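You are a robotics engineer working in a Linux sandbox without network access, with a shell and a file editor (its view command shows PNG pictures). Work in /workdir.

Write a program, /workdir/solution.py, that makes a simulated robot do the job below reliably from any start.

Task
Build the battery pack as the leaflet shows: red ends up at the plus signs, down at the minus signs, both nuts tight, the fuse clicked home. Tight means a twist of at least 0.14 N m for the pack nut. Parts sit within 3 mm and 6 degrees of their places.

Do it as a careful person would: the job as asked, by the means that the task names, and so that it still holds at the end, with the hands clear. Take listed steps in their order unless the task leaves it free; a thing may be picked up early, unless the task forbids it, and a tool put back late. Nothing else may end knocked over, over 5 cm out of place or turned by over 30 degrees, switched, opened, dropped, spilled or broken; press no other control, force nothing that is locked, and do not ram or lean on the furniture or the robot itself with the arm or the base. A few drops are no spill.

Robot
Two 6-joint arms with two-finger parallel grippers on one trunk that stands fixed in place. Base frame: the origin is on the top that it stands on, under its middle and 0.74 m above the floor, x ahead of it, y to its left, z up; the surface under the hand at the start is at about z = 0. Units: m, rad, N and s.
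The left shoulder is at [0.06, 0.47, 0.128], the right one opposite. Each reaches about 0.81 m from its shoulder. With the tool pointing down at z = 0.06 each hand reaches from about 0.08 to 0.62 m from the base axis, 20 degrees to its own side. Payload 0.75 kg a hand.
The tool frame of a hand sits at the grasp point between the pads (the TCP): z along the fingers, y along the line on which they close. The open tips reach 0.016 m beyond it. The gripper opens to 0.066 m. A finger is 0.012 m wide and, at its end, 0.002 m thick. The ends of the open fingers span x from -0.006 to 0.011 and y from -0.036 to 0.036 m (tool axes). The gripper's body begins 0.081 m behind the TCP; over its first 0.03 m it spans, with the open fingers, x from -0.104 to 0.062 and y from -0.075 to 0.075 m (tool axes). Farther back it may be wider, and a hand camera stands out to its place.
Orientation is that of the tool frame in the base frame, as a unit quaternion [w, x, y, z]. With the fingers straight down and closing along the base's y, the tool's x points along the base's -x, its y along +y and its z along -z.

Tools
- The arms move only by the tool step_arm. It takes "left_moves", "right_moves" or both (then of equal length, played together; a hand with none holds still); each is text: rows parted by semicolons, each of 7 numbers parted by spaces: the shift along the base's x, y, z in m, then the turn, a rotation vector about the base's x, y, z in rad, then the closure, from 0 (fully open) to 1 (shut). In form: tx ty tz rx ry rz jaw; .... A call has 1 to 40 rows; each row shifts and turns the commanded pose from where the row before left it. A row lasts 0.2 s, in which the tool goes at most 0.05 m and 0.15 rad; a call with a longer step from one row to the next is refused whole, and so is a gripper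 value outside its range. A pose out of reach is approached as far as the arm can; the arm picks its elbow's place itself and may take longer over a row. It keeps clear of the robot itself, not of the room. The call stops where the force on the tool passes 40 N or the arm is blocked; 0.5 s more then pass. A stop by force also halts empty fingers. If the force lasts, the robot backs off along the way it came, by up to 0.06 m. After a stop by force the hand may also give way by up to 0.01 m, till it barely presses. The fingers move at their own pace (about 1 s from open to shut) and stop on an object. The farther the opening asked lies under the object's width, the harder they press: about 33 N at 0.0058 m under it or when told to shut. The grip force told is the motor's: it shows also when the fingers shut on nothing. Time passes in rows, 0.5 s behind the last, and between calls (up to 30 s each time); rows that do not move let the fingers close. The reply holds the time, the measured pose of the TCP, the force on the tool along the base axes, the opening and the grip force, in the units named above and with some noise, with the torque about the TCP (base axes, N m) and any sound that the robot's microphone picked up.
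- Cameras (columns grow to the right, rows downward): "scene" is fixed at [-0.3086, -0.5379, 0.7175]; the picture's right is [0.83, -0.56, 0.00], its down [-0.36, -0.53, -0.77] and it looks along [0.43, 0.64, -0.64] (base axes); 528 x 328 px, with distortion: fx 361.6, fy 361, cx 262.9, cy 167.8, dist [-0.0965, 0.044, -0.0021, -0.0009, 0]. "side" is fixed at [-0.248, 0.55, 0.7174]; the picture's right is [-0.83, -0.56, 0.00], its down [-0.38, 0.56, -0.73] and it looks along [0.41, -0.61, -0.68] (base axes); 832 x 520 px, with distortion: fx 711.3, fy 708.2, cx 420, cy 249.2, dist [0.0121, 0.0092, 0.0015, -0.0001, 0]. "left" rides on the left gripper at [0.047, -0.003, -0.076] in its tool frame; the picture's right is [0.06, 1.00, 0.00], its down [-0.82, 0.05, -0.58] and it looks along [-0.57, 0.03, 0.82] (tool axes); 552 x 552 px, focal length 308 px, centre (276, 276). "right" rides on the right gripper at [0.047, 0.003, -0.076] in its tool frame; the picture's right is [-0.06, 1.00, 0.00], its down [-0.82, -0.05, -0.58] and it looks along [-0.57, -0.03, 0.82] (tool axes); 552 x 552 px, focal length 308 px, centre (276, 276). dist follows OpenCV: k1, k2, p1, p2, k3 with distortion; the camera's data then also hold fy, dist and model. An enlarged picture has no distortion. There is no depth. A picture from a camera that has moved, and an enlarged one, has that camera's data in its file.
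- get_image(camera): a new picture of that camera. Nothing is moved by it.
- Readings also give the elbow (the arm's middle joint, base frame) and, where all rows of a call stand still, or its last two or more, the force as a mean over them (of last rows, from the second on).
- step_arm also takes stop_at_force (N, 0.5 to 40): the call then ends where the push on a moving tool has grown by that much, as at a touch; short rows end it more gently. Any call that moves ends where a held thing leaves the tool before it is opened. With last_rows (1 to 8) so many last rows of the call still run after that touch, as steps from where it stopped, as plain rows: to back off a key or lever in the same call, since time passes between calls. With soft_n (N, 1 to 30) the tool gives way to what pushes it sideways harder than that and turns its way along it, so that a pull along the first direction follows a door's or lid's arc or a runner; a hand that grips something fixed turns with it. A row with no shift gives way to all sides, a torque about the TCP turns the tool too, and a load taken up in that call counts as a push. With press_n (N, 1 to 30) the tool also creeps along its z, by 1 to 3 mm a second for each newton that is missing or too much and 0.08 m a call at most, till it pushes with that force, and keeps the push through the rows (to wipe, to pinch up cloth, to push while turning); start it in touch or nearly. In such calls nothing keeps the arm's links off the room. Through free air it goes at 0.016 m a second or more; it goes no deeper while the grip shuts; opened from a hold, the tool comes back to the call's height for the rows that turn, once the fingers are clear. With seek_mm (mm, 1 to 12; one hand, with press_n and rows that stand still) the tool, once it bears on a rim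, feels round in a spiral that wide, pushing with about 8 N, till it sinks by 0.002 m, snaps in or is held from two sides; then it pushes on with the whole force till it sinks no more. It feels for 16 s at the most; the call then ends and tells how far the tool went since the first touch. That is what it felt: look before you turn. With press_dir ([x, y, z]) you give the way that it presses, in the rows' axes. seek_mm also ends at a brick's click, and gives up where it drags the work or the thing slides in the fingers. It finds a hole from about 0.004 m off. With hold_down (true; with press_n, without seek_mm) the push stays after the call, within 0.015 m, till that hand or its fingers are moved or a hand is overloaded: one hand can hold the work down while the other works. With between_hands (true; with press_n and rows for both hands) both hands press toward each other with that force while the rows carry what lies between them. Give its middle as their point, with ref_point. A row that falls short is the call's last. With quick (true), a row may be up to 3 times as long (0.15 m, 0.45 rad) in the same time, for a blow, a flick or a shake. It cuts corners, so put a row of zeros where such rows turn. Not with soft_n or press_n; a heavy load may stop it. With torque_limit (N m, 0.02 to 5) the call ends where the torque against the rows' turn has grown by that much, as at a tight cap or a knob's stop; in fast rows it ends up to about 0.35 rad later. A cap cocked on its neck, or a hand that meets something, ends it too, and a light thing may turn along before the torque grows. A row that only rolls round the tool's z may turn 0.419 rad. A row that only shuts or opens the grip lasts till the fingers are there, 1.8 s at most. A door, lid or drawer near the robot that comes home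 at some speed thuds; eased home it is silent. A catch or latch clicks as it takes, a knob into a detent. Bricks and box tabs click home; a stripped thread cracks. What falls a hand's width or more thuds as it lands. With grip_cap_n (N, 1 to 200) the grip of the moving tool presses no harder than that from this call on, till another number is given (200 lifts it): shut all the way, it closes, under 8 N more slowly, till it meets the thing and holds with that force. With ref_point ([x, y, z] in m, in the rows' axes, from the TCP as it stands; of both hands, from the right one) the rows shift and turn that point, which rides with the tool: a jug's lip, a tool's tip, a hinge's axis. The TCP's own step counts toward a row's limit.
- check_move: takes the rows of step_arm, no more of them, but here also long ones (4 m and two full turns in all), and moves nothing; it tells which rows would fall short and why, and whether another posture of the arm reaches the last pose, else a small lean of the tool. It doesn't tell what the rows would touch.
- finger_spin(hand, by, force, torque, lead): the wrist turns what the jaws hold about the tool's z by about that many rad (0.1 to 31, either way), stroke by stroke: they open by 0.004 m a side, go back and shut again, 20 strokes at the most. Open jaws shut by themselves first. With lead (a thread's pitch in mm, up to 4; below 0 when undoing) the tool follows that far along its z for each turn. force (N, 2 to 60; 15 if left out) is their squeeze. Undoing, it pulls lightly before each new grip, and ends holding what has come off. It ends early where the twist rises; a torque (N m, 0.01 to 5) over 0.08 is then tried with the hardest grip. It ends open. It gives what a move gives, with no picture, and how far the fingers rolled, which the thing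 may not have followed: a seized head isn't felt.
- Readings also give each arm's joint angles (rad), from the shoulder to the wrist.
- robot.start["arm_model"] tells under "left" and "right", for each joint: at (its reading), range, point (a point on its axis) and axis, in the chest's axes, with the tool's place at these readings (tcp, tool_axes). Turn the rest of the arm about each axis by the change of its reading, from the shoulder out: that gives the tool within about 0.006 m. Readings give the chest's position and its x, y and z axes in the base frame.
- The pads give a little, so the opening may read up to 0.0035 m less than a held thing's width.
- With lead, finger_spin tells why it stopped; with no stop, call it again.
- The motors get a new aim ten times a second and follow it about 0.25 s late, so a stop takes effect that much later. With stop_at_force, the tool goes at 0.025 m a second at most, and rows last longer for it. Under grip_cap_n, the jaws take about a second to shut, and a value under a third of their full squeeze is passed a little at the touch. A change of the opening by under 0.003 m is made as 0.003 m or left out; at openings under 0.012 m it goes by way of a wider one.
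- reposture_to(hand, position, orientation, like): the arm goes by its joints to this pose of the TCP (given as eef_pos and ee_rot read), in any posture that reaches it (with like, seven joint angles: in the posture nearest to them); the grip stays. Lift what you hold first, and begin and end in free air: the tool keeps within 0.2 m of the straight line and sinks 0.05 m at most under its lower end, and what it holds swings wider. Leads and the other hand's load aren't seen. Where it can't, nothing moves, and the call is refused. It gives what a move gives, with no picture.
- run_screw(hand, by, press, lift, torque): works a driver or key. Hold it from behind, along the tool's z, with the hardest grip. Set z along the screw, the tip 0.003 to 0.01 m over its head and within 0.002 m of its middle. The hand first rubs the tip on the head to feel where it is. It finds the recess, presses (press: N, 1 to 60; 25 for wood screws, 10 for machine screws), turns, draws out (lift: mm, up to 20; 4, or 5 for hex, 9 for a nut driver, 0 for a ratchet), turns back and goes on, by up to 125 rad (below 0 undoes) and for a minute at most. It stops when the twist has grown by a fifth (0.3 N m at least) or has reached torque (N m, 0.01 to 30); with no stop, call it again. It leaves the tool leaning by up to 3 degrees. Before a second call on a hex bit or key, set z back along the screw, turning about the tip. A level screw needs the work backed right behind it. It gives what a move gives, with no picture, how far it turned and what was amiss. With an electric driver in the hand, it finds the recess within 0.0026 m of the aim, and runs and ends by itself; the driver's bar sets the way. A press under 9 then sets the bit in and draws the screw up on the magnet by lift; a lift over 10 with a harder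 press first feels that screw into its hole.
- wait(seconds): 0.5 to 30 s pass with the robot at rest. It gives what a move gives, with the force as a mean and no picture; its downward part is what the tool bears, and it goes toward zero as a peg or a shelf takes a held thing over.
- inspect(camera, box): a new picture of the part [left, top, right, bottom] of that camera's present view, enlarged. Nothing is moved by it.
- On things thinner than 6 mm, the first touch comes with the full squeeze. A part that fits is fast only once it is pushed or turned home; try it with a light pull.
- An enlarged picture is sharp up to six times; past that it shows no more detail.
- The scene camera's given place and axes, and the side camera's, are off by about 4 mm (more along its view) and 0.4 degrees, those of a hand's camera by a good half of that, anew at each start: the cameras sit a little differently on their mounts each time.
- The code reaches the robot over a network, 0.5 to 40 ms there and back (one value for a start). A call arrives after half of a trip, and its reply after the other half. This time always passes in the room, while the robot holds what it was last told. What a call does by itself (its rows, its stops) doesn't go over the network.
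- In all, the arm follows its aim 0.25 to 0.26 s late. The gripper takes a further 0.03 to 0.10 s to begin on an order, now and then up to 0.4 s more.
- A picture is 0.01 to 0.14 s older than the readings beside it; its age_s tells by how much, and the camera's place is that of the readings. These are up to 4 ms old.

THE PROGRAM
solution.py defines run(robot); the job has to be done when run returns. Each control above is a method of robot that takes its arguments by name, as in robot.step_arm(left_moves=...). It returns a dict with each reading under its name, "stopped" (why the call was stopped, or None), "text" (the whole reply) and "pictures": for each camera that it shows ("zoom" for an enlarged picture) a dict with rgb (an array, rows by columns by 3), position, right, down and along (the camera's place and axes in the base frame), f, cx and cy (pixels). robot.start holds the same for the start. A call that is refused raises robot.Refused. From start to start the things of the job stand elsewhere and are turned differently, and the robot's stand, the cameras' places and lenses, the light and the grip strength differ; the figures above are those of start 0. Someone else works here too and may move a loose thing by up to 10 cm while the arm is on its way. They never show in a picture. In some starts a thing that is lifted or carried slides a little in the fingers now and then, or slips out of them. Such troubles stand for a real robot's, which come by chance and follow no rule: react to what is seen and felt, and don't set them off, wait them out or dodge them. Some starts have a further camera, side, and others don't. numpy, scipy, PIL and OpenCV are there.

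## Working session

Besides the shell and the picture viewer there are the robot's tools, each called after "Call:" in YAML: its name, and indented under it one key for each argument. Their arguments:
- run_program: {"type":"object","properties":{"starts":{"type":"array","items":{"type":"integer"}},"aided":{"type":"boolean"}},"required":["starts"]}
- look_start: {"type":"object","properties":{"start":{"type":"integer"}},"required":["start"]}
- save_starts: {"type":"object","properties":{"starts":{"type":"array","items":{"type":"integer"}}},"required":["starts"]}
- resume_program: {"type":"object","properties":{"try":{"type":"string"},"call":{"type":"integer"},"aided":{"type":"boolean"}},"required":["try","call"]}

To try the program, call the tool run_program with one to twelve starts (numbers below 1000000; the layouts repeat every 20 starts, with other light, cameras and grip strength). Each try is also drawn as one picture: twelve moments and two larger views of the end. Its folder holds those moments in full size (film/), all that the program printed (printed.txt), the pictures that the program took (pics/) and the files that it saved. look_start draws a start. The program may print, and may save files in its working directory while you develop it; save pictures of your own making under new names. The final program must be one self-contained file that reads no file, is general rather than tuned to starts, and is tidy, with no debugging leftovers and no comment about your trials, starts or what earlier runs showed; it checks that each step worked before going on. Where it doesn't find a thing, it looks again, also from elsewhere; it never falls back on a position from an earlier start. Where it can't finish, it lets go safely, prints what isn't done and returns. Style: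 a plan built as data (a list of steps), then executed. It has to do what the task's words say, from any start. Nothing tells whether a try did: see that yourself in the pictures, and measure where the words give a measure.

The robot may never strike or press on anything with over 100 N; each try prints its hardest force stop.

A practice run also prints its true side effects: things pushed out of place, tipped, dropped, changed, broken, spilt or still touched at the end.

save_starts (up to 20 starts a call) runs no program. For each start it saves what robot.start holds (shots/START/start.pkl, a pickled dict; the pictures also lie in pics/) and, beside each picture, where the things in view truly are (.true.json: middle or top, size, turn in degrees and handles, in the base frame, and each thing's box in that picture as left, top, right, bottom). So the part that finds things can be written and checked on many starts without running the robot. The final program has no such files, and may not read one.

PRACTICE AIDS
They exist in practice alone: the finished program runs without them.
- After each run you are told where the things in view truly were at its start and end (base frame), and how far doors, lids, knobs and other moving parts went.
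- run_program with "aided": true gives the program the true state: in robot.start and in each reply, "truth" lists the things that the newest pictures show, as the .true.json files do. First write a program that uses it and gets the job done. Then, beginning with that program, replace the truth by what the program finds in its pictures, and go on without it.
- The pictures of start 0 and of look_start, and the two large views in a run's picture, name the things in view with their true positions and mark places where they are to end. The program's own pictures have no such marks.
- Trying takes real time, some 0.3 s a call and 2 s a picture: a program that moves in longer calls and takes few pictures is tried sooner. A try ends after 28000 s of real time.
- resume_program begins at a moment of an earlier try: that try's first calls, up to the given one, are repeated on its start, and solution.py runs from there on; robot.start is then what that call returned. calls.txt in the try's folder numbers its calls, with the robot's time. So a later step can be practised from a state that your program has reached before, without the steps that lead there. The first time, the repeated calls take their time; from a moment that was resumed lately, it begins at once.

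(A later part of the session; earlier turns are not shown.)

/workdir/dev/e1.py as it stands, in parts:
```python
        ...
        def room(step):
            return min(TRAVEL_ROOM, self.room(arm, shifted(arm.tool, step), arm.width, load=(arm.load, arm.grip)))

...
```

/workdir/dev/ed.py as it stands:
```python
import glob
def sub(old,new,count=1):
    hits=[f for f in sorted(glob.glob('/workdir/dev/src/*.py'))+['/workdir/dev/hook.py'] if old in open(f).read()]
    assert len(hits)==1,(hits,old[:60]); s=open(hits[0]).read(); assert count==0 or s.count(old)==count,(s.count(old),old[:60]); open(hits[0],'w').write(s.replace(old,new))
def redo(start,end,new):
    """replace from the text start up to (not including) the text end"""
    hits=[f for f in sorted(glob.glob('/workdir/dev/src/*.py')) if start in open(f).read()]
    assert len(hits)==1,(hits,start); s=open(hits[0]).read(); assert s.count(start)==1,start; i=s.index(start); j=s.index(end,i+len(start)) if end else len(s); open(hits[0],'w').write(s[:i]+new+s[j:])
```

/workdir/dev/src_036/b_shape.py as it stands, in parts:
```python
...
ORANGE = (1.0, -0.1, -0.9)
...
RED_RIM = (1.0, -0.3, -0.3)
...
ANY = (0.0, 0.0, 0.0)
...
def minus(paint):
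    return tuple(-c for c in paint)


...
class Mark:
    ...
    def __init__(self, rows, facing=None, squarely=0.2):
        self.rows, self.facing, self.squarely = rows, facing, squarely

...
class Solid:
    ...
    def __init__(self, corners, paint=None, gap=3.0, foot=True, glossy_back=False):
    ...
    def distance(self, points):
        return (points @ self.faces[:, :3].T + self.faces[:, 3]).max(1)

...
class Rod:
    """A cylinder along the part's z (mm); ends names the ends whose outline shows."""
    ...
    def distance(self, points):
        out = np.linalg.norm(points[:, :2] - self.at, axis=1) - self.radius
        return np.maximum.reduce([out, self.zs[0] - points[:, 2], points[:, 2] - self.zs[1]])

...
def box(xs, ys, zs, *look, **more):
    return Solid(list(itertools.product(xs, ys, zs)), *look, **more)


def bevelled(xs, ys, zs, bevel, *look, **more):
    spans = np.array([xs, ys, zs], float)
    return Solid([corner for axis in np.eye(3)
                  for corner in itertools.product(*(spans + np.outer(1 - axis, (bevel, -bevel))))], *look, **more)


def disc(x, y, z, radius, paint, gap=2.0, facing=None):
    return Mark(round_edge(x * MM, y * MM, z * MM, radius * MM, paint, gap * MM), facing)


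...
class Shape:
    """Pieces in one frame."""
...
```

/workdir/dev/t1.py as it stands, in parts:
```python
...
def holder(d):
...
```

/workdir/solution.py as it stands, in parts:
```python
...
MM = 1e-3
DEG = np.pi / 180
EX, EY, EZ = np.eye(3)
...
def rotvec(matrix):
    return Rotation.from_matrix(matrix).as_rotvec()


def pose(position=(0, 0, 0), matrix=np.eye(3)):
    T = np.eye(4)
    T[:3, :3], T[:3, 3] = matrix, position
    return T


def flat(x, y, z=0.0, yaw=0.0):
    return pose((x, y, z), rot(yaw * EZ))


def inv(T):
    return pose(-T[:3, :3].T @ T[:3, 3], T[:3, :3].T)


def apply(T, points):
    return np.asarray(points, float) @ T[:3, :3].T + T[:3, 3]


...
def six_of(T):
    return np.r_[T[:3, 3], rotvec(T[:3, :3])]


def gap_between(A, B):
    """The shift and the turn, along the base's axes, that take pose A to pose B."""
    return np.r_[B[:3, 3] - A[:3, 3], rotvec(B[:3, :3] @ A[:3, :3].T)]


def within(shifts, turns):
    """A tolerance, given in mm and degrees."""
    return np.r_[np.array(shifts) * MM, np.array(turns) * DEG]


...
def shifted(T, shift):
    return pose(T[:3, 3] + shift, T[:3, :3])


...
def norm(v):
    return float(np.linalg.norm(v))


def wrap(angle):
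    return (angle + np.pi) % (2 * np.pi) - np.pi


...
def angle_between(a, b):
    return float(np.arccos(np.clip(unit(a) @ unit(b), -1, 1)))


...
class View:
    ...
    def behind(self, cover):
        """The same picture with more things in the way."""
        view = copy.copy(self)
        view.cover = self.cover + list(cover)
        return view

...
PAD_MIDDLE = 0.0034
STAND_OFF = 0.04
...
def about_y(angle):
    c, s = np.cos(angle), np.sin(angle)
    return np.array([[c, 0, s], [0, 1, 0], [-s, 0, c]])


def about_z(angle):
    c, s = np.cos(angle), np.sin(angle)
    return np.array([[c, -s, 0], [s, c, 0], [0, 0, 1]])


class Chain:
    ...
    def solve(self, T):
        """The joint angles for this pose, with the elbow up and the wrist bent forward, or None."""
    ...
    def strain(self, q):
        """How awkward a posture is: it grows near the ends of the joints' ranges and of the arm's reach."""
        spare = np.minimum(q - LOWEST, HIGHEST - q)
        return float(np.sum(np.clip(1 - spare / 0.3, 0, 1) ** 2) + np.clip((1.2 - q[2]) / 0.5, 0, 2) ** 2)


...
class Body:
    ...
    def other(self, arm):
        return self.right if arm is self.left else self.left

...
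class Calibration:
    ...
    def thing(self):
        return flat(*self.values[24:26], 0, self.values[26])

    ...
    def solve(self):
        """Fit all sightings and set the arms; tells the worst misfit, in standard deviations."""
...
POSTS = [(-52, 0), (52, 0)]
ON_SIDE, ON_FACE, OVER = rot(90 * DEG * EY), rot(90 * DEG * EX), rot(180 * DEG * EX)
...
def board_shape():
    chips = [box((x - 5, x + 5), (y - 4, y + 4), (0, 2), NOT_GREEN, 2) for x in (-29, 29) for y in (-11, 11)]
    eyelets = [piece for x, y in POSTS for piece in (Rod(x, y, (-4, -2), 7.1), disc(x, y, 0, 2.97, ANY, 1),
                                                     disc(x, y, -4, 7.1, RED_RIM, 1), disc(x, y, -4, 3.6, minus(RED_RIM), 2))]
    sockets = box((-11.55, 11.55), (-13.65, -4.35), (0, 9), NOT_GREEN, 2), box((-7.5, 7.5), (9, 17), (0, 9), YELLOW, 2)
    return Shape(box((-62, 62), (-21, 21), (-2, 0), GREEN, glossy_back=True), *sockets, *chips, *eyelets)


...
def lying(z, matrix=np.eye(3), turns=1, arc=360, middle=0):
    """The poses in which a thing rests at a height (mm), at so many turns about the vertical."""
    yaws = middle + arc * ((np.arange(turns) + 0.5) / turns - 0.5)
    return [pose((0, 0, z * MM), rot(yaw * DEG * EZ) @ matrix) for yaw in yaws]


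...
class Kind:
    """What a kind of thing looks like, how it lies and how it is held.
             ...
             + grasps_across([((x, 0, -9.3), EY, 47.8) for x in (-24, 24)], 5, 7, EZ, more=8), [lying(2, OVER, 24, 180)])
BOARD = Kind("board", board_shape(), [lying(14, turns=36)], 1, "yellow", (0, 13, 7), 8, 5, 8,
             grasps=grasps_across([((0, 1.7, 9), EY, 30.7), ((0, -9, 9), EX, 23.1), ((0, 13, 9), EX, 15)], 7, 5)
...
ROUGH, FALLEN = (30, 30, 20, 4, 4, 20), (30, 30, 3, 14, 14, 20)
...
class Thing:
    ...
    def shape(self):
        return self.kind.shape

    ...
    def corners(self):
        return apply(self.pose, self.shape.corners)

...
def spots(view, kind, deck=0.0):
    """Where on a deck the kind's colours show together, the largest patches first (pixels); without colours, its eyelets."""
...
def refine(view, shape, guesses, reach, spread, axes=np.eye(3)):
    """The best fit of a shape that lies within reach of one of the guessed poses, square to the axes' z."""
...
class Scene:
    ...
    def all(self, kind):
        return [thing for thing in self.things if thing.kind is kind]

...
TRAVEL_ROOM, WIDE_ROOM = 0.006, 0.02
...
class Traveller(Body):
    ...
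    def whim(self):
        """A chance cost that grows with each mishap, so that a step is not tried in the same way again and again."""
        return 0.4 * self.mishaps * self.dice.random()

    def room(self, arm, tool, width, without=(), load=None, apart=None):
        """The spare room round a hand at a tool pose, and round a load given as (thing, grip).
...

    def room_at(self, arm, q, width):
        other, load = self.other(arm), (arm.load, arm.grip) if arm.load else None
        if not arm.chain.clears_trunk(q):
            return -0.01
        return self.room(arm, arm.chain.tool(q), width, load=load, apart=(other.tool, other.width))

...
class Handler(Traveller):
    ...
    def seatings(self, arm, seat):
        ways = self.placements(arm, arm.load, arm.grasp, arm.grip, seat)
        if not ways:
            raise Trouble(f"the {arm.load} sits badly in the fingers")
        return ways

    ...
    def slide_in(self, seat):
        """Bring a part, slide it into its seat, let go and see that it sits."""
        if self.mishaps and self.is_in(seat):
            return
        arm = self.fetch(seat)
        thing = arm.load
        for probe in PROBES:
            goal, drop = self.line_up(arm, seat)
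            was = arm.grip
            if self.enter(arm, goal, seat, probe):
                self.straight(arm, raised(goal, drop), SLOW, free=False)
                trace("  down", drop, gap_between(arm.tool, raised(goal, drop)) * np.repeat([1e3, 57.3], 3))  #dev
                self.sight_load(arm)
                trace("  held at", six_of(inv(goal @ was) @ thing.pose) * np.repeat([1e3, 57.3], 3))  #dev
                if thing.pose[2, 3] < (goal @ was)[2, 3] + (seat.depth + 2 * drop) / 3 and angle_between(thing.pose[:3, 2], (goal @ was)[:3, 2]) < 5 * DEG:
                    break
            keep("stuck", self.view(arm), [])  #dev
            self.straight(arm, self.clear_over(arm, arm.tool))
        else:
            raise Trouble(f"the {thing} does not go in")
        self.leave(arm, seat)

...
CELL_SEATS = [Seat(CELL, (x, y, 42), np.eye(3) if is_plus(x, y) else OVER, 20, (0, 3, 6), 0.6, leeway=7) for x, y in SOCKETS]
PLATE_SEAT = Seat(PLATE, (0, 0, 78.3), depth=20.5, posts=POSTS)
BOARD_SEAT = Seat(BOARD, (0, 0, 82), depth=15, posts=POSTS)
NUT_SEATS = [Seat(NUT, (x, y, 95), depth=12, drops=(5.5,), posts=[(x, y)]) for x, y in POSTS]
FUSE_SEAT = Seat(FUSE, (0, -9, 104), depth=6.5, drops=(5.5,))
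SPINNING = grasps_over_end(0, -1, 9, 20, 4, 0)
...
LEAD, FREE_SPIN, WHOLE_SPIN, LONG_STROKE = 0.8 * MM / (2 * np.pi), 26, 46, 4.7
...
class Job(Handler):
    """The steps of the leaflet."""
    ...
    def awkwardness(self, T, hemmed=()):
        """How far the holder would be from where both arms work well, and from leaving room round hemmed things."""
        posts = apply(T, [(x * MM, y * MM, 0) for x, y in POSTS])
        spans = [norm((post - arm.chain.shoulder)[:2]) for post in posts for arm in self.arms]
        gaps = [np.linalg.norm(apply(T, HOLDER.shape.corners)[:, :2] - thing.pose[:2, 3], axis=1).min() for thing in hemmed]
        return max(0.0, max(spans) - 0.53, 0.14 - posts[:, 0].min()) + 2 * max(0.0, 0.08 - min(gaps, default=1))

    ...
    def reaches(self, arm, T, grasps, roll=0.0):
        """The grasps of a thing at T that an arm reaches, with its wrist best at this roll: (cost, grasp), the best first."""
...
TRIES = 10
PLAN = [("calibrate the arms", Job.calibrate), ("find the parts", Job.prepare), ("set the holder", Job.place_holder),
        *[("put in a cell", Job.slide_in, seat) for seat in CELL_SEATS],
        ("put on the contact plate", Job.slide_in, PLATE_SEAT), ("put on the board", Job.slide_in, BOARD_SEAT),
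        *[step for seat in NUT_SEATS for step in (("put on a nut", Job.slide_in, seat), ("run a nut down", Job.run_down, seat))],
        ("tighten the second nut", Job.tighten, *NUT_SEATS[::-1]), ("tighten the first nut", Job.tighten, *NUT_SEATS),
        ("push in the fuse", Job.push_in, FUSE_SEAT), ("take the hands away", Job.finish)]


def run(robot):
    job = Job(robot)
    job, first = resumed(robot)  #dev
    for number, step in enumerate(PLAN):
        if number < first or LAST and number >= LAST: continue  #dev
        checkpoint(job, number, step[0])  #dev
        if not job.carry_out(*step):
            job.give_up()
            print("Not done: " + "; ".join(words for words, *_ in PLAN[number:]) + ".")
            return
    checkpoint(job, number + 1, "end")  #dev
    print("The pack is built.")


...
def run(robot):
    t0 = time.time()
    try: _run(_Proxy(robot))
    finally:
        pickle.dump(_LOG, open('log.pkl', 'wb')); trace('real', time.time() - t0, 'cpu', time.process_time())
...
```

```bash
cd /workdir/dev; python build.py final; awk 'length>125{print FILENAME": "FNR": "length": "$0}' ../solution.py; python -m pyflakes ../solution.py 2>&1 | head; python - <<'E'
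import re,collections,ast
s=open('/workdir/solution.py').read(); t=ast.parse(s)
names=collections.Counter(re.findall(r'[A-Za-z_]\w*',s))
for n in ast.walk(t):
    if isinstance(n,(ast.FunctionDef,ast.ClassDef)) and names[n.name]<2 and not n.name.startswith('__'): print('unused',n.name)
    if isinstance(n,ast.Name) and isinstance(n.ctx,ast.Store) and names[n.id]<2: print('unused var',n.id,n.lineno)
    if isinstance(n,ast.Attribute) and isinstance(n.ctx,ast.Store) and names[n.attr]<2: print('unused attr',n.attr,n.lineno)
E
cat src/a_geom.py src/c_fit.py
```

```text
2311 lines
../solution.py: 368: 126:             self.masks[first, last] = np.float32(((hue - first) % 360 < last - first) & (saturation > least) & (value > 0.12))
../solution.py: 741: 126:         """Joint angles along the way up to a height: straight up or, at the end of the arm's reach, by the shoulder alone."""
../solution.py: 1039: 126:                                                      disc(x, y, -4, 7.1, RED_RIM, 1), disc(x, y, -4, 3.6, minus(RED_RIM), 2))]
../solution.py: 1052: 135:     return Shape(bevelled((-9.45, 9.45), (-2.5, 2.5), (-12, 0), 0.75, ORANGE, 1), box((-7.3, 7.3), (-0.4, 0.4), (-19.8, -12)), *blades)
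../solution.py: 1078: 130:     def __init__(self, point, approach, closing, depth, width, gap, middle=PAD_MIDDLE / MM, cost=0.0, off=STAND_OFF / MM, more=2):
../solution.py: 1159: 137:              backs=[Kind("board", board_shape(), [lying(z, about_y(lean * DEG) @ OVER, 72) for z, lean in ((10, 0), (12, 10), (20, 20))],
../solution.py: 1400: 131:         kind, view = thing.kind, view.behind([(other.shape, other.pose) for other in self.found(thing.kind) if other is not thing])
../solution.py: 1556: 131:                 view = self.view(arm, np.vstack([holder.corners + step * reach for step in (EX + EY, -EX - EY, EX - EY, EY - EX)]))
../solution.py: 1557: 135:                 found = refine(view, holder.shape, [holder.pose @ flat(0, 0, 0, turn * DEG) for turn in range(-8, 9, 4)], reach, ROUGH)
../solution.py: 1591: 128:         guesses = [pose(last[:3, 3], about_z(turn * DEG) @ last[:3, :3]) for turn in (0, -3, 3, -7, 7)[:1 if kind.round else 5]]
../solution.py: 1802: 130:         """See from its face which way round a flat part is, as its back does not tell; returns the grasp that is then at hand."""
../solution.py: 1808: 136:         return min(thing.kind.grasps, key=lambda other: norm(gap_between(tool, thing.pose @ other.pose) / within((10,) * 3, (10,) * 3)))
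../solution.py: 1902: 142:             if other.shape.distance(apply(inv(other.pose), lifted)).min() < -0.0005 and other.corners[:, 2].max() > thing.corners[:, 2].max():
../solution.py: 1917: 127:                 if arm.chain.solve(tool) is not None and self.room(arm, tool, arm.width, load=(thing, arm.grip)) > TRAVEL_ROOM:
../solution.py: 1945: 126:         _, turn, drop = min(self.seatings(arm, seat), key=lambda way: way[0] + 5 * norm(rotvec((way[1] @ inv(turn))[:3, :3])))
../solution.py: 1984: 155:                 if thing.pose[2, 3] < (goal @ was)[2, 3] + (seat.depth + 2 * drop) / 3 and angle_between(thing.pose[:3, 2], (goal @ was)[:3, 2]) < 5 * DEG:
../solution.py: 2090: 126:         spots.sort(key=lambda T: 10 * self.awkwardness(T, hemmed) + norm(gap_between(holder.pose, T) * (1, 1, 1, 0, 0, 0.06)))
../solution.py: 2103: 126:         """The grasps of a thing at T that an arm reaches, with its wrist best at this roll: (cost, grasp), the best first."""
../solution.py: 2108: 139:                 ways.append((arm.chain.strain(qs[1]) + 0.2 * (abs(qs[1][3]) + abs(arm.chain.sign * qs[1][5] + roll)) + self.whim(), grasp))
../solution.py: 2141: 131:         ways = [(cost, arm, grasp) for arm in self.arms for cost, grasp in self.reaches(arm, nut.pose, SPINNING, -LONG_STROKE / 2)]
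../solution.py: 2159: 126:         """Which hand turns a nut, how and by what stroke, and how the other one steadies the pack by the nut that is held."""
../solution.py: 2171: 131:                 if all(helper.distance(apply(inv(held @ hold.pose) @ nut @ grasp.pose @ T, turning)).min() > least for T in swept):
../solution.py: 2299: 129:         *[step for seat in NUT_SEATS for step in (("put on a nut", Job.slide_in, seat), ("run a nut down", Job.run_down, seat))],
python3.13: No module named pyflakes
unused wrap
import contextlib
import copy
import itertools

import cv2
import numpy as np
from scipy.spatial import ConvexHull
from scipy.spatial.transform import Rotation

MM = 1e-3
DEG = np.pi / 180
EX, EY, EZ = np.eye(3)


# ---------------------------------------------------------------- geometry

def rot(vector):
    return cv2.Rodrigues(np.array(vector, float))[0]


def rotvec(matrix):
    return Rotation.from_matrix(matrix).as_rotvec()


def pose(position=(0, 0, 0), matrix=np.eye(3)):
    T = np.eye(4)
    T[:3, :3], T[:3, 3] = matrix, position
    return T


def flat(x, y, z=0.0, yaw=0.0):
    return pose((x, y, z), rot(yaw * EZ))


def inv(T):
    return pose(-T[:3, :3].T @ T[:3, 3], T[:3, :3].T)


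def apply(T, points):
    return np.asarray(points, float) @ T[:3, :3].T + T[:3, 3]


def nudge(six):
    return pose(six[:3], rot(six[3:]))


def six_of(T):
    return np.r_[T[:3, 3], rotvec(T[:3, :3])]


def gap_between(A, B):
    """The shift and the turn, along the base's axes, that take pose A to pose B."""
    return np.r_[B[:3, 3] - A[:3, 3], rotvec(B[:3, :3] @ A[:3, :3].T)]


def within(shifts, turns):
    """A tolerance, given in mm and degrees."""
    return np.r_[np.array(shifts) * MM, np.array(turns) * DEG]


def twists(T, points, axes):
    """How a frame shifts and turns, along its own axes, when it is turned about each of these lines."""
    return np.vstack([T[:3, :3].T @ np.cross(axes, T[:3, 3] - points).T, T[:3, :3].T @ np.transpose(axes)])


def carried(T):
    """How a frame at T shifts and turns, along its own axes, with a nudge of the frame that carries it."""
    return np.hstack([np.vstack([T[:3, :3].T, np.zeros((3, 3))]), twists(T, np.zeros(3), np.eye(3))])


def shifted(T, shift):
    return pose(T[:3, 3] + shift, T[:3, :3])


def unit(v):
    return np.asarray(v, float) / max(np.linalg.norm(v), 1e-12)


def norm(v):
    return float(np.linalg.norm(v))


def wrap(angle):
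    return (angle + np.pi) % (2 * np.pi) - np.pi


def yaw_of(T):
    return float(np.arctan2(T[1, 0], T[0, 0]))


def angle_between(a, b):
    return float(np.arccos(np.clip(unit(a) @ unit(b), -1, 1)))


def swing(a, b):
    """The least rotation that takes direction a to direction b."""
    axis = np.cross(a, b)
    if norm(axis) < 1e-9:
        axis = np.cross(a, EX if abs(unit(a)[0]) < 0.9 else EY)
    return rot(unit(axis) * angle_between(a, b))


def between(A, B, share):
    turn = rotvec(B[:3, :3] @ A[:3, :3].T)
    return pose(A[:3, 3] + share * (B[:3, 3] - A[:3, 3]), rot(share * turn) @ A[:3, :3])


def fingers_down(yaw):
    """Tool axes with the fingers down and the hand's camera looking along yaw."""
    return rot(yaw * EZ) @ np.diag([-1.0, 1.0, -1.0])


# ---------------------------------------------------------------- fitting shapes to pictures

class View:
    """A picture with its camera's pose; cover lists (shape, pose) of things that may be in the way."""

    def __init__(self, picture, camera, cover=()):
        self.rgb = picture["rgb"].astype(np.float32)
        self.f, self.centre = picture["f"], np.array([picture["cx"], picture["cy"]]) - 0.5
        self.camera, self.cover = camera, list(cover)
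        self.size = np.array(self.rgb.shape[1::-1])
        self.blurs, self.masks = {}, {}

    def behind(self, cover):
        """The same picture with more things in the way."""
        view = copy.copy(self)
        view.cover = self.cover + list(cover)
        return view

    def blurred(self, width):
        if width not in self.blurs:
            self.blurs[width] = cv2.GaussianBlur(self.rgb, (0, 0), width)
        return self.blurs[width]

    def mask(self, first, last, least):
        """One where the hue is between first and last, with the least saturation, and zero elsewhere."""
        if (first, last) not in self.masks:
            hue, saturation, value = cv2.split(cv2.cvtColor(self.blurred(0.6) / 255, cv2.COLOR_RGB2HSV))
            self.masks[first, last] = np.float32(((hue - first) % 360 < last - first) & (saturation > least) & (value > 0.12))
        return self.masks[first, last]

    def project(self, points):
        local = apply(inv(self.camera), points)
        return self.centre + self.f * local[..., :2] / np.maximum(local[..., 2:], 1e-3)

    def scale(self, point):
        """Pixels to the metre at a point."""
        return self.f / max(apply(inv(self.camera), point)[2], 0.03)

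    def on_level(self, pixels, z):
        pixels = (np.asarray(pixels, float) - self.centre) / self.f
        ray = np.concatenate([pixels, np.ones(pixels.shape[:-1] + (1,))], axis=-1) @ self.camera[:3, :3].T
        return self.camera[:3, 3] + ray * (z - self.camera[2, 3]) / np.minimum(ray[..., 2:], -1e-3)

    def shows(self, points):
        """Which of the points are in the picture and not behind its cover."""
        pixels = self.project(points)
        shown = np.all((pixels > 3) & (pixels < self.size - 4), axis=1)
        for shape, T in self.cover:
            back = inv(T)
            shown &= ~shape.hides(apply(back, points), apply(back, self.camera[:3, 3]))
        return shown

    def sample(self, pixels, blur=0.6):
        pixels = np.asarray(pixels, np.float32)
        return cv2.remap(self.blurred(blur), pixels[..., 0], pixels[..., 1], cv2.INTER_LINEAR,
                         borderMode=cv2.BORDER_REPLICATE)

    def outline(self, shape, T):
        """The shape's visible edge points: in its own frame, in the picture, outward normals, paints."""
        rows = shape.edges(apply(inv(T), self.camera[:3, 3]))
        rows = rows[self.shows(apply(T, rows[:, :3]))]
        pixels, ahead, inside = (self.project(apply(T, rows[:, :3] + 1e-4 * step))
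                                 for step in (0, rows[:, 3:6], rows[:, 6:9]))
        normals = (ahead - pixels)[:, ::-1] * (1, -1)
        normals /= np.maximum(np.linalg.norm(normals, axis=1, keepdims=True), 1e-9)
        normals *= np.where(np.sum(normals * (inside - pixels), axis=1) > 0, -1, 1)[:, None]
        return rows[:, :3], pixels, normals, rows[:, 9:]

    def exposure(self, shape, T):
        """The share of the shape's edges that this picture would show."""
        rows = shape.edges(apply(inv(T), self.camera[:3, 3]))
        return float(np.mean(self.shows(apply(T, rows[:, :3])))) if len(rows) else 0.0


def contrast(step, paints):
    """How well colour steps (inside less outside; points by tries by rgb) agree with the paints."""
    plain = 0.4 * np.sqrt(np.einsum("ntc,ntc->nt", step, step))
    return np.where(np.any(paints, axis=1)[:, None], (step @ paints[:, :, None].astype(np.float32))[..., 0], plain)


def find_edges(view, shape, T, reach):
    """For each visible edge point, how far out along its normal the edge is seen (pixels), or nan."""
    points, pixels, normals, paints = view.outline(shape, T)
    if not len(points):
        return points, pixels, normals, np.zeros(0)
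    offsets = np.arange(-reach - 1, reach + 1.01, 0.5)
    profile = view.sample(pixels[:, None] + offsets[None, :, None] * normals[:, None])
    score, offsets = contrast(profile[:, :-4] - profile[:, 4:], paints), offsets[2:-2]
    peaks = (score[:, 1:-1] >= score[:, :-2]) & (score[:, 1:-1] > score[:, 2:]) & (score[:, 1:-1] > 9)
    liking = peaks * np.sqrt(np.abs(score[:, 1:-1])) * np.exp(-0.5 * (offsets[1:-1] / reach) ** 2)
    best, rows = liking.argmax(1) + 1, np.arange(len(points))
    before, top, after = (score[rows, best + k] for k in (-1, 0, 1))
    found = offsets[best] + 0.25 * (before - after) / np.minimum(before - 2 * top + after, -1e-6)
    return points, pixels, normals, np.where(peaks.any(1), found, np.nan)


def snap(view, shape, guesses, reach, across=EZ):
    """Slide each guessed pose by up to reach, square to across, to where its edges match; the best come first."""
    flats = swing(EZ, across)[:, :2].T
    span = reach * view.scale(guesses[0][:3, 3])
    steps = int(np.clip(span / 1.5, 2, 14))
    slides = np.array([pair for pair in itertools.product(range(-steps, steps + 1), repeat=2)
                       if np.hypot(*pair) <= steps]) @ flats * reach / steps
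    stride = round(max(1.5, span / steps) * 2) / 2
    ranked = []
    for T in guesses:
        points, _, normals, paints = view.outline(shape, T)
        if len(points) < 12:
            continue
        some = slice(None, None, max(1, len(points) // 120))
        pixels, out = view.project(apply(T, points[some])[:, None] + slides), stride * normals[some, None]
        step = view.sample(pixels - out, 0.6 * stride) - view.sample(pixels + out, 0.6 * stride)
        score = np.clip(contrast(step, paints[some]), -10, 35).mean(0) * len(points) / (len(points) + 15)
        score *= 1 - 0.15 * np.sum(slides ** 2, axis=1) / reach ** 2
        ranked.append((score.max(), shifted(T, slides[score.argmax()])))
    return [T for _, T in sorted(ranked, key=lambda pair: -pair[0])]


class Fit:
    """A fitted pose, the share and number of edge points that agree, and what they tell (information)."""

    def __init__(self, T, share=0.0, count=0, information=np.zeros((6, 6))):
        self.pose, self.share, self.count, self.information = T, share, count, information

    @property
    def merit(self):
        return self.share * self.count / (self.count + 8)

    @property
    def evidence(self):
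        return self.share * self.count


def best_of(fits):
    return max(fits, key=lambda found: found.merit, default=Fit(np.eye(4)))


def fit(view, shape, T, spread, prior=None, reaches=(6, 4, 3, 2, 2), axes=np.eye(3)):
    """Fit the shape's pose; spread is how far it may be from prior, along (mm) and about (degrees) the axes."""
    prior = T if prior is None else prior
    to_axes = np.kron(np.eye(2), axes.T @ prior[:3, :3]) / (np.array(spread) * np.repeat([MM, DEG], 3))[:, None]
    stiffness = to_axes.T @ to_axes
    for reach in reaches:
        points, pixels, normals, gaps = find_edges(view, shape, T, reach)
        total, seen = len(gaps), np.isfinite(gaps)
        if seen.sum() < 8:
            return Fit(T)
        points, pixels, normals, gaps = points[seen], pixels[seen], normals[seen], gaps[seen]
        moved = points + 1e-6 * np.concatenate([np.eye(3)[:, None] + 0 * points, np.cross(np.eye(3)[:, None], points)])
        slopes = 1e6 * np.sum((view.project(apply(T, moved)) - pixels) * normals, axis=2).T
        away, step = six_of(inv(prior) @ T), np.zeros(6)
        for scale in np.geomspace(reach, max(0.7, reach / 4), 5):
            weights = 1 / (1 + ((gaps - slopes @ step) / scale) ** 2) ** 2
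            information = slopes.T @ (weights[:, None] * slopes)
            step = np.linalg.solve(information + stiffness, slopes.T @ (weights * gaps) - stiffness @ away)
        T = T @ nudge(step)
    agree = int(np.sum(np.abs(gaps - slopes @ step) < max(1.0, 0.25 * MM * view.scale(T[:3, 3]))))
    return Fit(T, agree / total, agree, information)


def polish(view, shape, found, spread, prior, tilts):
    """Try the fit again from poses tilted by each of these angles, since a steep view tells little of the tilt."""
    for tilt in tilts:
        middle = pose(apply(found.pose, shape.middle * (1, 1, 0.6)))
        turns = [pose(matrix=rot(tilt * DEG * np.array([np.cos(way), np.sin(way), 0]))) for way in np.arange(6) * 60 * DEG]
        found = best_of([found] + [fit(view, shape, middle @ turn @ inv(middle) @ found.pose, spread, prior, (5, 3, 2, 2))
                                   for turn in turns])
    return found
```

```bash
cd /workdir/dev; cat > e2.py <<'E'
from ed import *
sub('''def wrap(angle):
    return (angle + np.pi) % (2 * np.pi) - np.pi


''','')
sub('''            self.masks[first, last] = np.float32(((hue - first) % 360 < last - first) & (saturation > least) & (value > 0.12))''',
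'''            tinted = (hue - first) % 360 < last - first
            self.masks[first, last] = np.float32(tinted & (saturation > least) & (value > 0.12))''')
sub('''Joint angles along the way up to a height: straight up or, at the end of the arm's reach, by the shoulder alone.''',
    '''Joint angles along the way up to a height: straight up or, at the end of the reach, by the shoulder alone.''')
sub('''    eyelets = [piece for x, y in POSTS for piece in (Rod(x, y, (-4, -2), 7.1), disc(x, y, 0, 2.97, ANY, 1),
                                                     disc(x, y, -4, 7.1, RED_RIM, 1), disc(x, y, -4, 3.6, minus(RED_RIM), 2))]''',
'''    eyelets = [piece for x, y in POSTS
               for piece in (Rod(x, y, (-4, -2), 7.1), disc(x, y, 0, 2.97, ANY, 1),
                             disc(x, y, -4, 7.1, RED_RIM, 1), disc(x, y, -4, 3.6, minus(RED_RIM), 2))]''')
sub('''    return Shape(bevelled((-9.45, 9.45), (-2.5, 2.5), (-12, 0), 0.75, ORANGE, 1), box((-7.3, 7.3), (-0.4, 0.4), (-19.8, -12)), *blades)''',
'''    body = bevelled((-9.45, 9.45), (-2.5, 2.5), (-12, 0), 0.75, ORANGE, 1)
    return Shape(body, box((-7.3, 7.3), (-0.4, 0.4), (-19.8, -12)), *blades)''')
sub('''    def __init__(self, point, approach, closing, depth, width, gap, middle=PAD_MIDDLE / MM, cost=0.0, off=STAND_OFF / MM, more=2):''',
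'''    def __init__(self, point, approach, closing, depth, width, gap, middle=PAD_MIDDLE / MM, cost=0.0,
                 off=STAND_OFF / MM, more=2):''')
sub('''             backs=[Kind("board", board_shape(), [lying(z, about_y(lean * DEG) @ OVER, 72) for z, lean in ((10, 0), (12, 10), (20, 20))],
                         mark=(0, 0, -4), reach=8)])''','''             backs=[BOARD_BACK])''')
sub('''BOARD = Kind("board", board_shape(), [lying(14, turns=36)]''','''BOARD_BACK = Kind("board", board_shape(), mark=(0, 0, -4), reach=8,
                  rests=[lying(z, about_y(lean * DEG) @ OVER, 72) for z, lean in ((10, 0), (12, 10), (20, 20))])
BOARD = Kind("board", board_shape(), [lying(14, turns=36)]''')
sub('''        kind, view = thing.kind, view.behind([(other.shape, other.pose) for other in self.found(thing.kind) if other is not thing])
''','''        kind = thing.kind
        view = view.behind([(other.shape, other.pose) for other in self.found(kind) if other is not thing])
''')
sub('''                view = self.view(arm, np.vstack([holder.corners + step * reach for step in (EX + EY, -EX - EY, EX - EY, EY - EX)]))
                found = refine(view, holder.shape, [holder.pose @ flat(0, 0, 0, turn * DEG) for turn in range(-8, 9, 4)], reach, ROUGH)
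''','''                steps = reach * np.array([EX + EY, -EX - EY, EX - EY, EY - EX])
                view = self.view(arm, np.vstack([holder.corners + step for step in steps]))
                guesses = [holder.pose @ flat(0, 0, 0, turn * DEG) for turn in range(-8, 9, 4)]
                found = refine(view, holder.shape, guesses, reach, ROUGH)
''')
sub('''        guesses = [pose(last[:3, 3], about_z(turn * DEG) @ last[:3, :3]) for turn in (0, -3, 3, -7, 7)[:1 if kind.round else 5]]
''','''        turns = (0,) if kind.round else (0, -3, 3, -7, 7)
        guesses = [pose(last[:3, 3], about_z(turn * DEG) @ last[:3, :3]) for turn in turns]
''')
sub('''See from its face which way round a flat part is, as its back does not tell; returns the grasp that is then at hand.''',
    '''See from its face which way round a flat part is, as its back does not tell; returns the grasp then at hand.''')
sub('''        return min(thing.kind.grasps, key=lambda other: norm(gap_between(tool, thing.pose @ other.pose) / within((10,) * 3, (10,) * 3)))''',
'''        scale = within((1, 1, 1), (1, 1, 1))
        return min(thing.kind.grasps, key=lambda other: norm(gap_between(tool, thing.pose @ other.pose) / scale))''')
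sub('''            if other.shape.distance(apply(inv(other.pose), lifted)).min() < -0.0005 and other.corners[:, 2].max() > thing.corners[:, 2].max():
''','''            in_the_way = other.shape.distance(apply(inv(other.pose), lifted)).min() < -0.0005
            if in_the_way and other.corners[:, 2].max() > thing.corners[:, 2].max():
''')
sub('''                if arm.chain.solve(tool) is not None and self.room(arm, tool, arm.width, load=(thing, arm.grip)) > TRAVEL_ROOM:
''','''                if arm.chain.solve(tool) is not None and self.room_to_carry(arm, tool) > TRAVEL_ROOM:
''')
sub('''    def room_at(self, arm, q, width):''','''    def room_to_carry(self, arm, tool):
        return self.room(arm, tool, arm.width, load=(arm.load, arm.grip))

    def room_at(self, arm, q, width):''')
sub('''min(TRAVEL_ROOM, self.room(arm, shifted(arm.tool, step), arm.width, load=(arm.load, arm.grip)))''','''min(TRAVEL_ROOM, self.room_to_carry(arm, shifted(arm.tool, step)))''')
sub('''        _, turn, drop = min(self.seatings(arm, seat), key=lambda way: way[0] + 5 * norm(rotvec((way[1] @ inv(turn))[:3, :3])))''',
'''        _, turn, drop = min(self.seatings(arm, seat), key=lambda way: way[0] + 5 * norm(gap_between(turn, way[1])[3:]))''')
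sub('''            was = arm.grip
''','''            seated = goal @ arm.grip
''')
sub('''six_of(inv(goal @ was) @ thing.pose)''','''six_of(inv(seated) @ thing.pose)''')
sub('''                if thing.pose[2, 3] < (goal @ was)[2, 3] + (seat.depth + 2 * drop) / 3 and angle_between(thing.pose[:3, 2], (goal @ was)[:3, 2]) < 5 * DEG:
''','''                upright = angle_between(thing.pose[:3, 2], seated[:3, 2]) < 5 * DEG
                if upright and thing.pose[2, 3] < seated[2, 3] + (seat.depth + 2 * drop) / 3:
''')
sub('''        spots.sort(key=lambda T: 10 * self.awkwardness(T, hemmed) + norm(gap_between(holder.pose, T) * (1, 1, 1, 0, 0, 0.06)))
''','''        effort = np.array([1, 1, 1, 0, 0, 0.06])
        spots.sort(key=lambda T: 10 * self.awkwardness(T, hemmed) + norm(effort * gap_between(holder.pose, T)))
''')
sub('''The grasps of a thing at T that an arm reaches, with its wrist best at this roll: (cost, grasp), the best first.''',
    '''The grasps of a thing at T that an arm reaches, its wrist best at this roll: (cost, grasp), the best first.''')
sub('''                ways.append((arm.chain.strain(qs[1]) + 0.2 * (abs(qs[1][3]) + abs(arm.chain.sign * qs[1][5] + roll)) + self.whim(), grasp))
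''','''                wound = abs(qs[1][3]) + abs(arm.chain.sign * qs[1][5] + roll)
                ways.append((arm.chain.strain(qs[1]) + 0.2 * wound + self.whim(), grasp))
''')
sub('''        ways = [(cost, arm, grasp) for arm in self.arms for cost, grasp in self.reaches(arm, nut.pose, SPINNING, -LONG_STROKE / 2)]
''','''        ways = [(cost, arm, grasp) for arm in self.arms
                for cost, grasp in self.reaches(arm, nut.pose, SPINNING, -LONG_STROKE / 2)]
''')
sub('''Which hand turns a nut, how and by what stroke, and how the other one steadies the pack by the nut that is held.''',
    '''Which hand turns a nut, how and by what stroke, and how the other steadies the pack by the nut that is held.''')
sub('''                if all(helper.distance(apply(inv(held @ hold.pose) @ nut @ grasp.pose @ T, turning)).min() > least for T in swept):
''','''                facing = inv(held @ hold.pose) @ nut @ grasp.pose
                if all(helper.distance(apply(facing @ T, turning)).min() > least for T in swept):
''')
redo('PLAN = [("calibrate the arms"','\n\ndef run(robot):','''PLAN = [
    ("calibrate the arms", Job.calibrate),
    ("find the parts", Job.prepare),
    ("set the holder", Job.place_holder),
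    *[("put in a cell of the back row", Job.slide_in, seat) for seat in CELL_SEATS[:3]],
    *[("put in a cell of the front row", Job.slide_in, seat) for seat in CELL_SEATS[3:]],
    ("put on the contact plate", Job.slide_in, PLATE_SEAT),
    ("put on the board", Job.slide_in, BOARD_SEAT),
    ("put on the first nut", Job.slide_in, NUT_SEATS[0]),
    ("run the first nut down", Job.run_down, NUT_SEATS[0]),
    ("put on the second nut", Job.slide_in, NUT_SEATS[1]),
    ("run the second nut down", Job.run_down, NUT_SEATS[1]),
    ("tighten the second nut", Job.tighten, NUT_SEATS[1], NUT_SEATS[0]),
    ("tighten the first nut", Job.tighten, NUT_SEATS[0], NUT_SEATS[1]),
    ("push in the fuse", Job.push_in, FUSE_SEAT),
    ("take the hands away", Job.finish),
]
''')
E
python e2.py; python build.py final; awk 'length>125{print FILENAME": "FNR": "length": "$0}' ../solution.py; cat src/b_shape.py | head -60; ls ../start0/pics
```

```text
2337 lines
# ---------------------------------------------------------------- shapes: their edges, what they hide, their room

# A paint is a mix of red, green and blue that is higher on a surface than around it.
RED = (1.0, -0.6, -0.45)
GREEN = (-0.7, 1.0, -0.6)
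BLUE = (-0.6, -0.5, 1.0)
ORANGE = (1.0, -0.1, -0.9)
YELLOW = (0.5, 0.3, -0.9)
RED_RIM = (1.0, -0.3, -0.3)
BLUE_RIM = (-0.4, 0.0, 1.0)
DARK = (-0.2, -0.5, -0.2)
WHITE = (0.5, -0.2, 0.3)
NOT_BLUE = (0.6, 0.4, -0.9)
NOT_GREEN = (0.7, -1.0, 0.15)
ANY = (0.0, 0.0, 0.0)
NO_EDGE = np.zeros((0, 12))


def minus(paint):
    return tuple(-c for c in paint)


def straight_edge(a, b, inward, paint, gap):
    """Rows of point, tangent, inward direction and paint."""
    a, b = np.array(a, float), np.array(b, float)
    count = max(1, int(round(norm(b - a) / gap)))
    points = a + np.outer((np.arange(count) + 0.5) / count, b - a)
    return np.hstack([points, np.tile(np.r_[unit(b - a), inward, paint], (count, 1))])


def round_edge(x, y, z, radius, paint, gap):
    count = max(12, int(round(2 * np.pi * radius / gap)))
    turn = (np.arange(count) + 0.5) * 2 * np.pi / count
    out = np.c_[np.cos(turn), np.sin(turn), np.zeros(count)]
    return np.hstack([out * radius + (x, y, z), np.cross(EZ, out), -out, np.tile(paint, (count, 1))])


class Mark:
    """Edges without a body: they show wherever nothing hides them, and only to an eye that they face squarely enough."""

    solid = False

    def __init__(self, rows, facing=None, squarely=0.2):
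        self.rows, self.facing, self.squarely = rows, facing, squarely

    def edges(self, eye):
        faces = self.facing is None or unit(eye - self.rows[0, :3]) @ self.facing > self.squarely
        return self.rows if faces else NO_EDGE


class Solid:
    """The convex hull of some corners (mm).

    Without foot, the edges that it stands on, in its shadow, are left out. A glossy back shows no paint from below.
    """

    solid = True

    def __init__(self, corners, paint=None, gap=3.0, foot=True, glossy_back=False):
        hull = ConvexHull(np.array(corners) * MM)
000_left.json
000_left.png
000_right.json
000_right.png
000_scene.json
000_scene.png
000_side.json
000_side.png
```

```bash
cd /workdir/dev; python build.py; df -h /workdir | tail -1
```

```text
2458 lines
/dev/vda        252G  3.5G   78G   5% /
```

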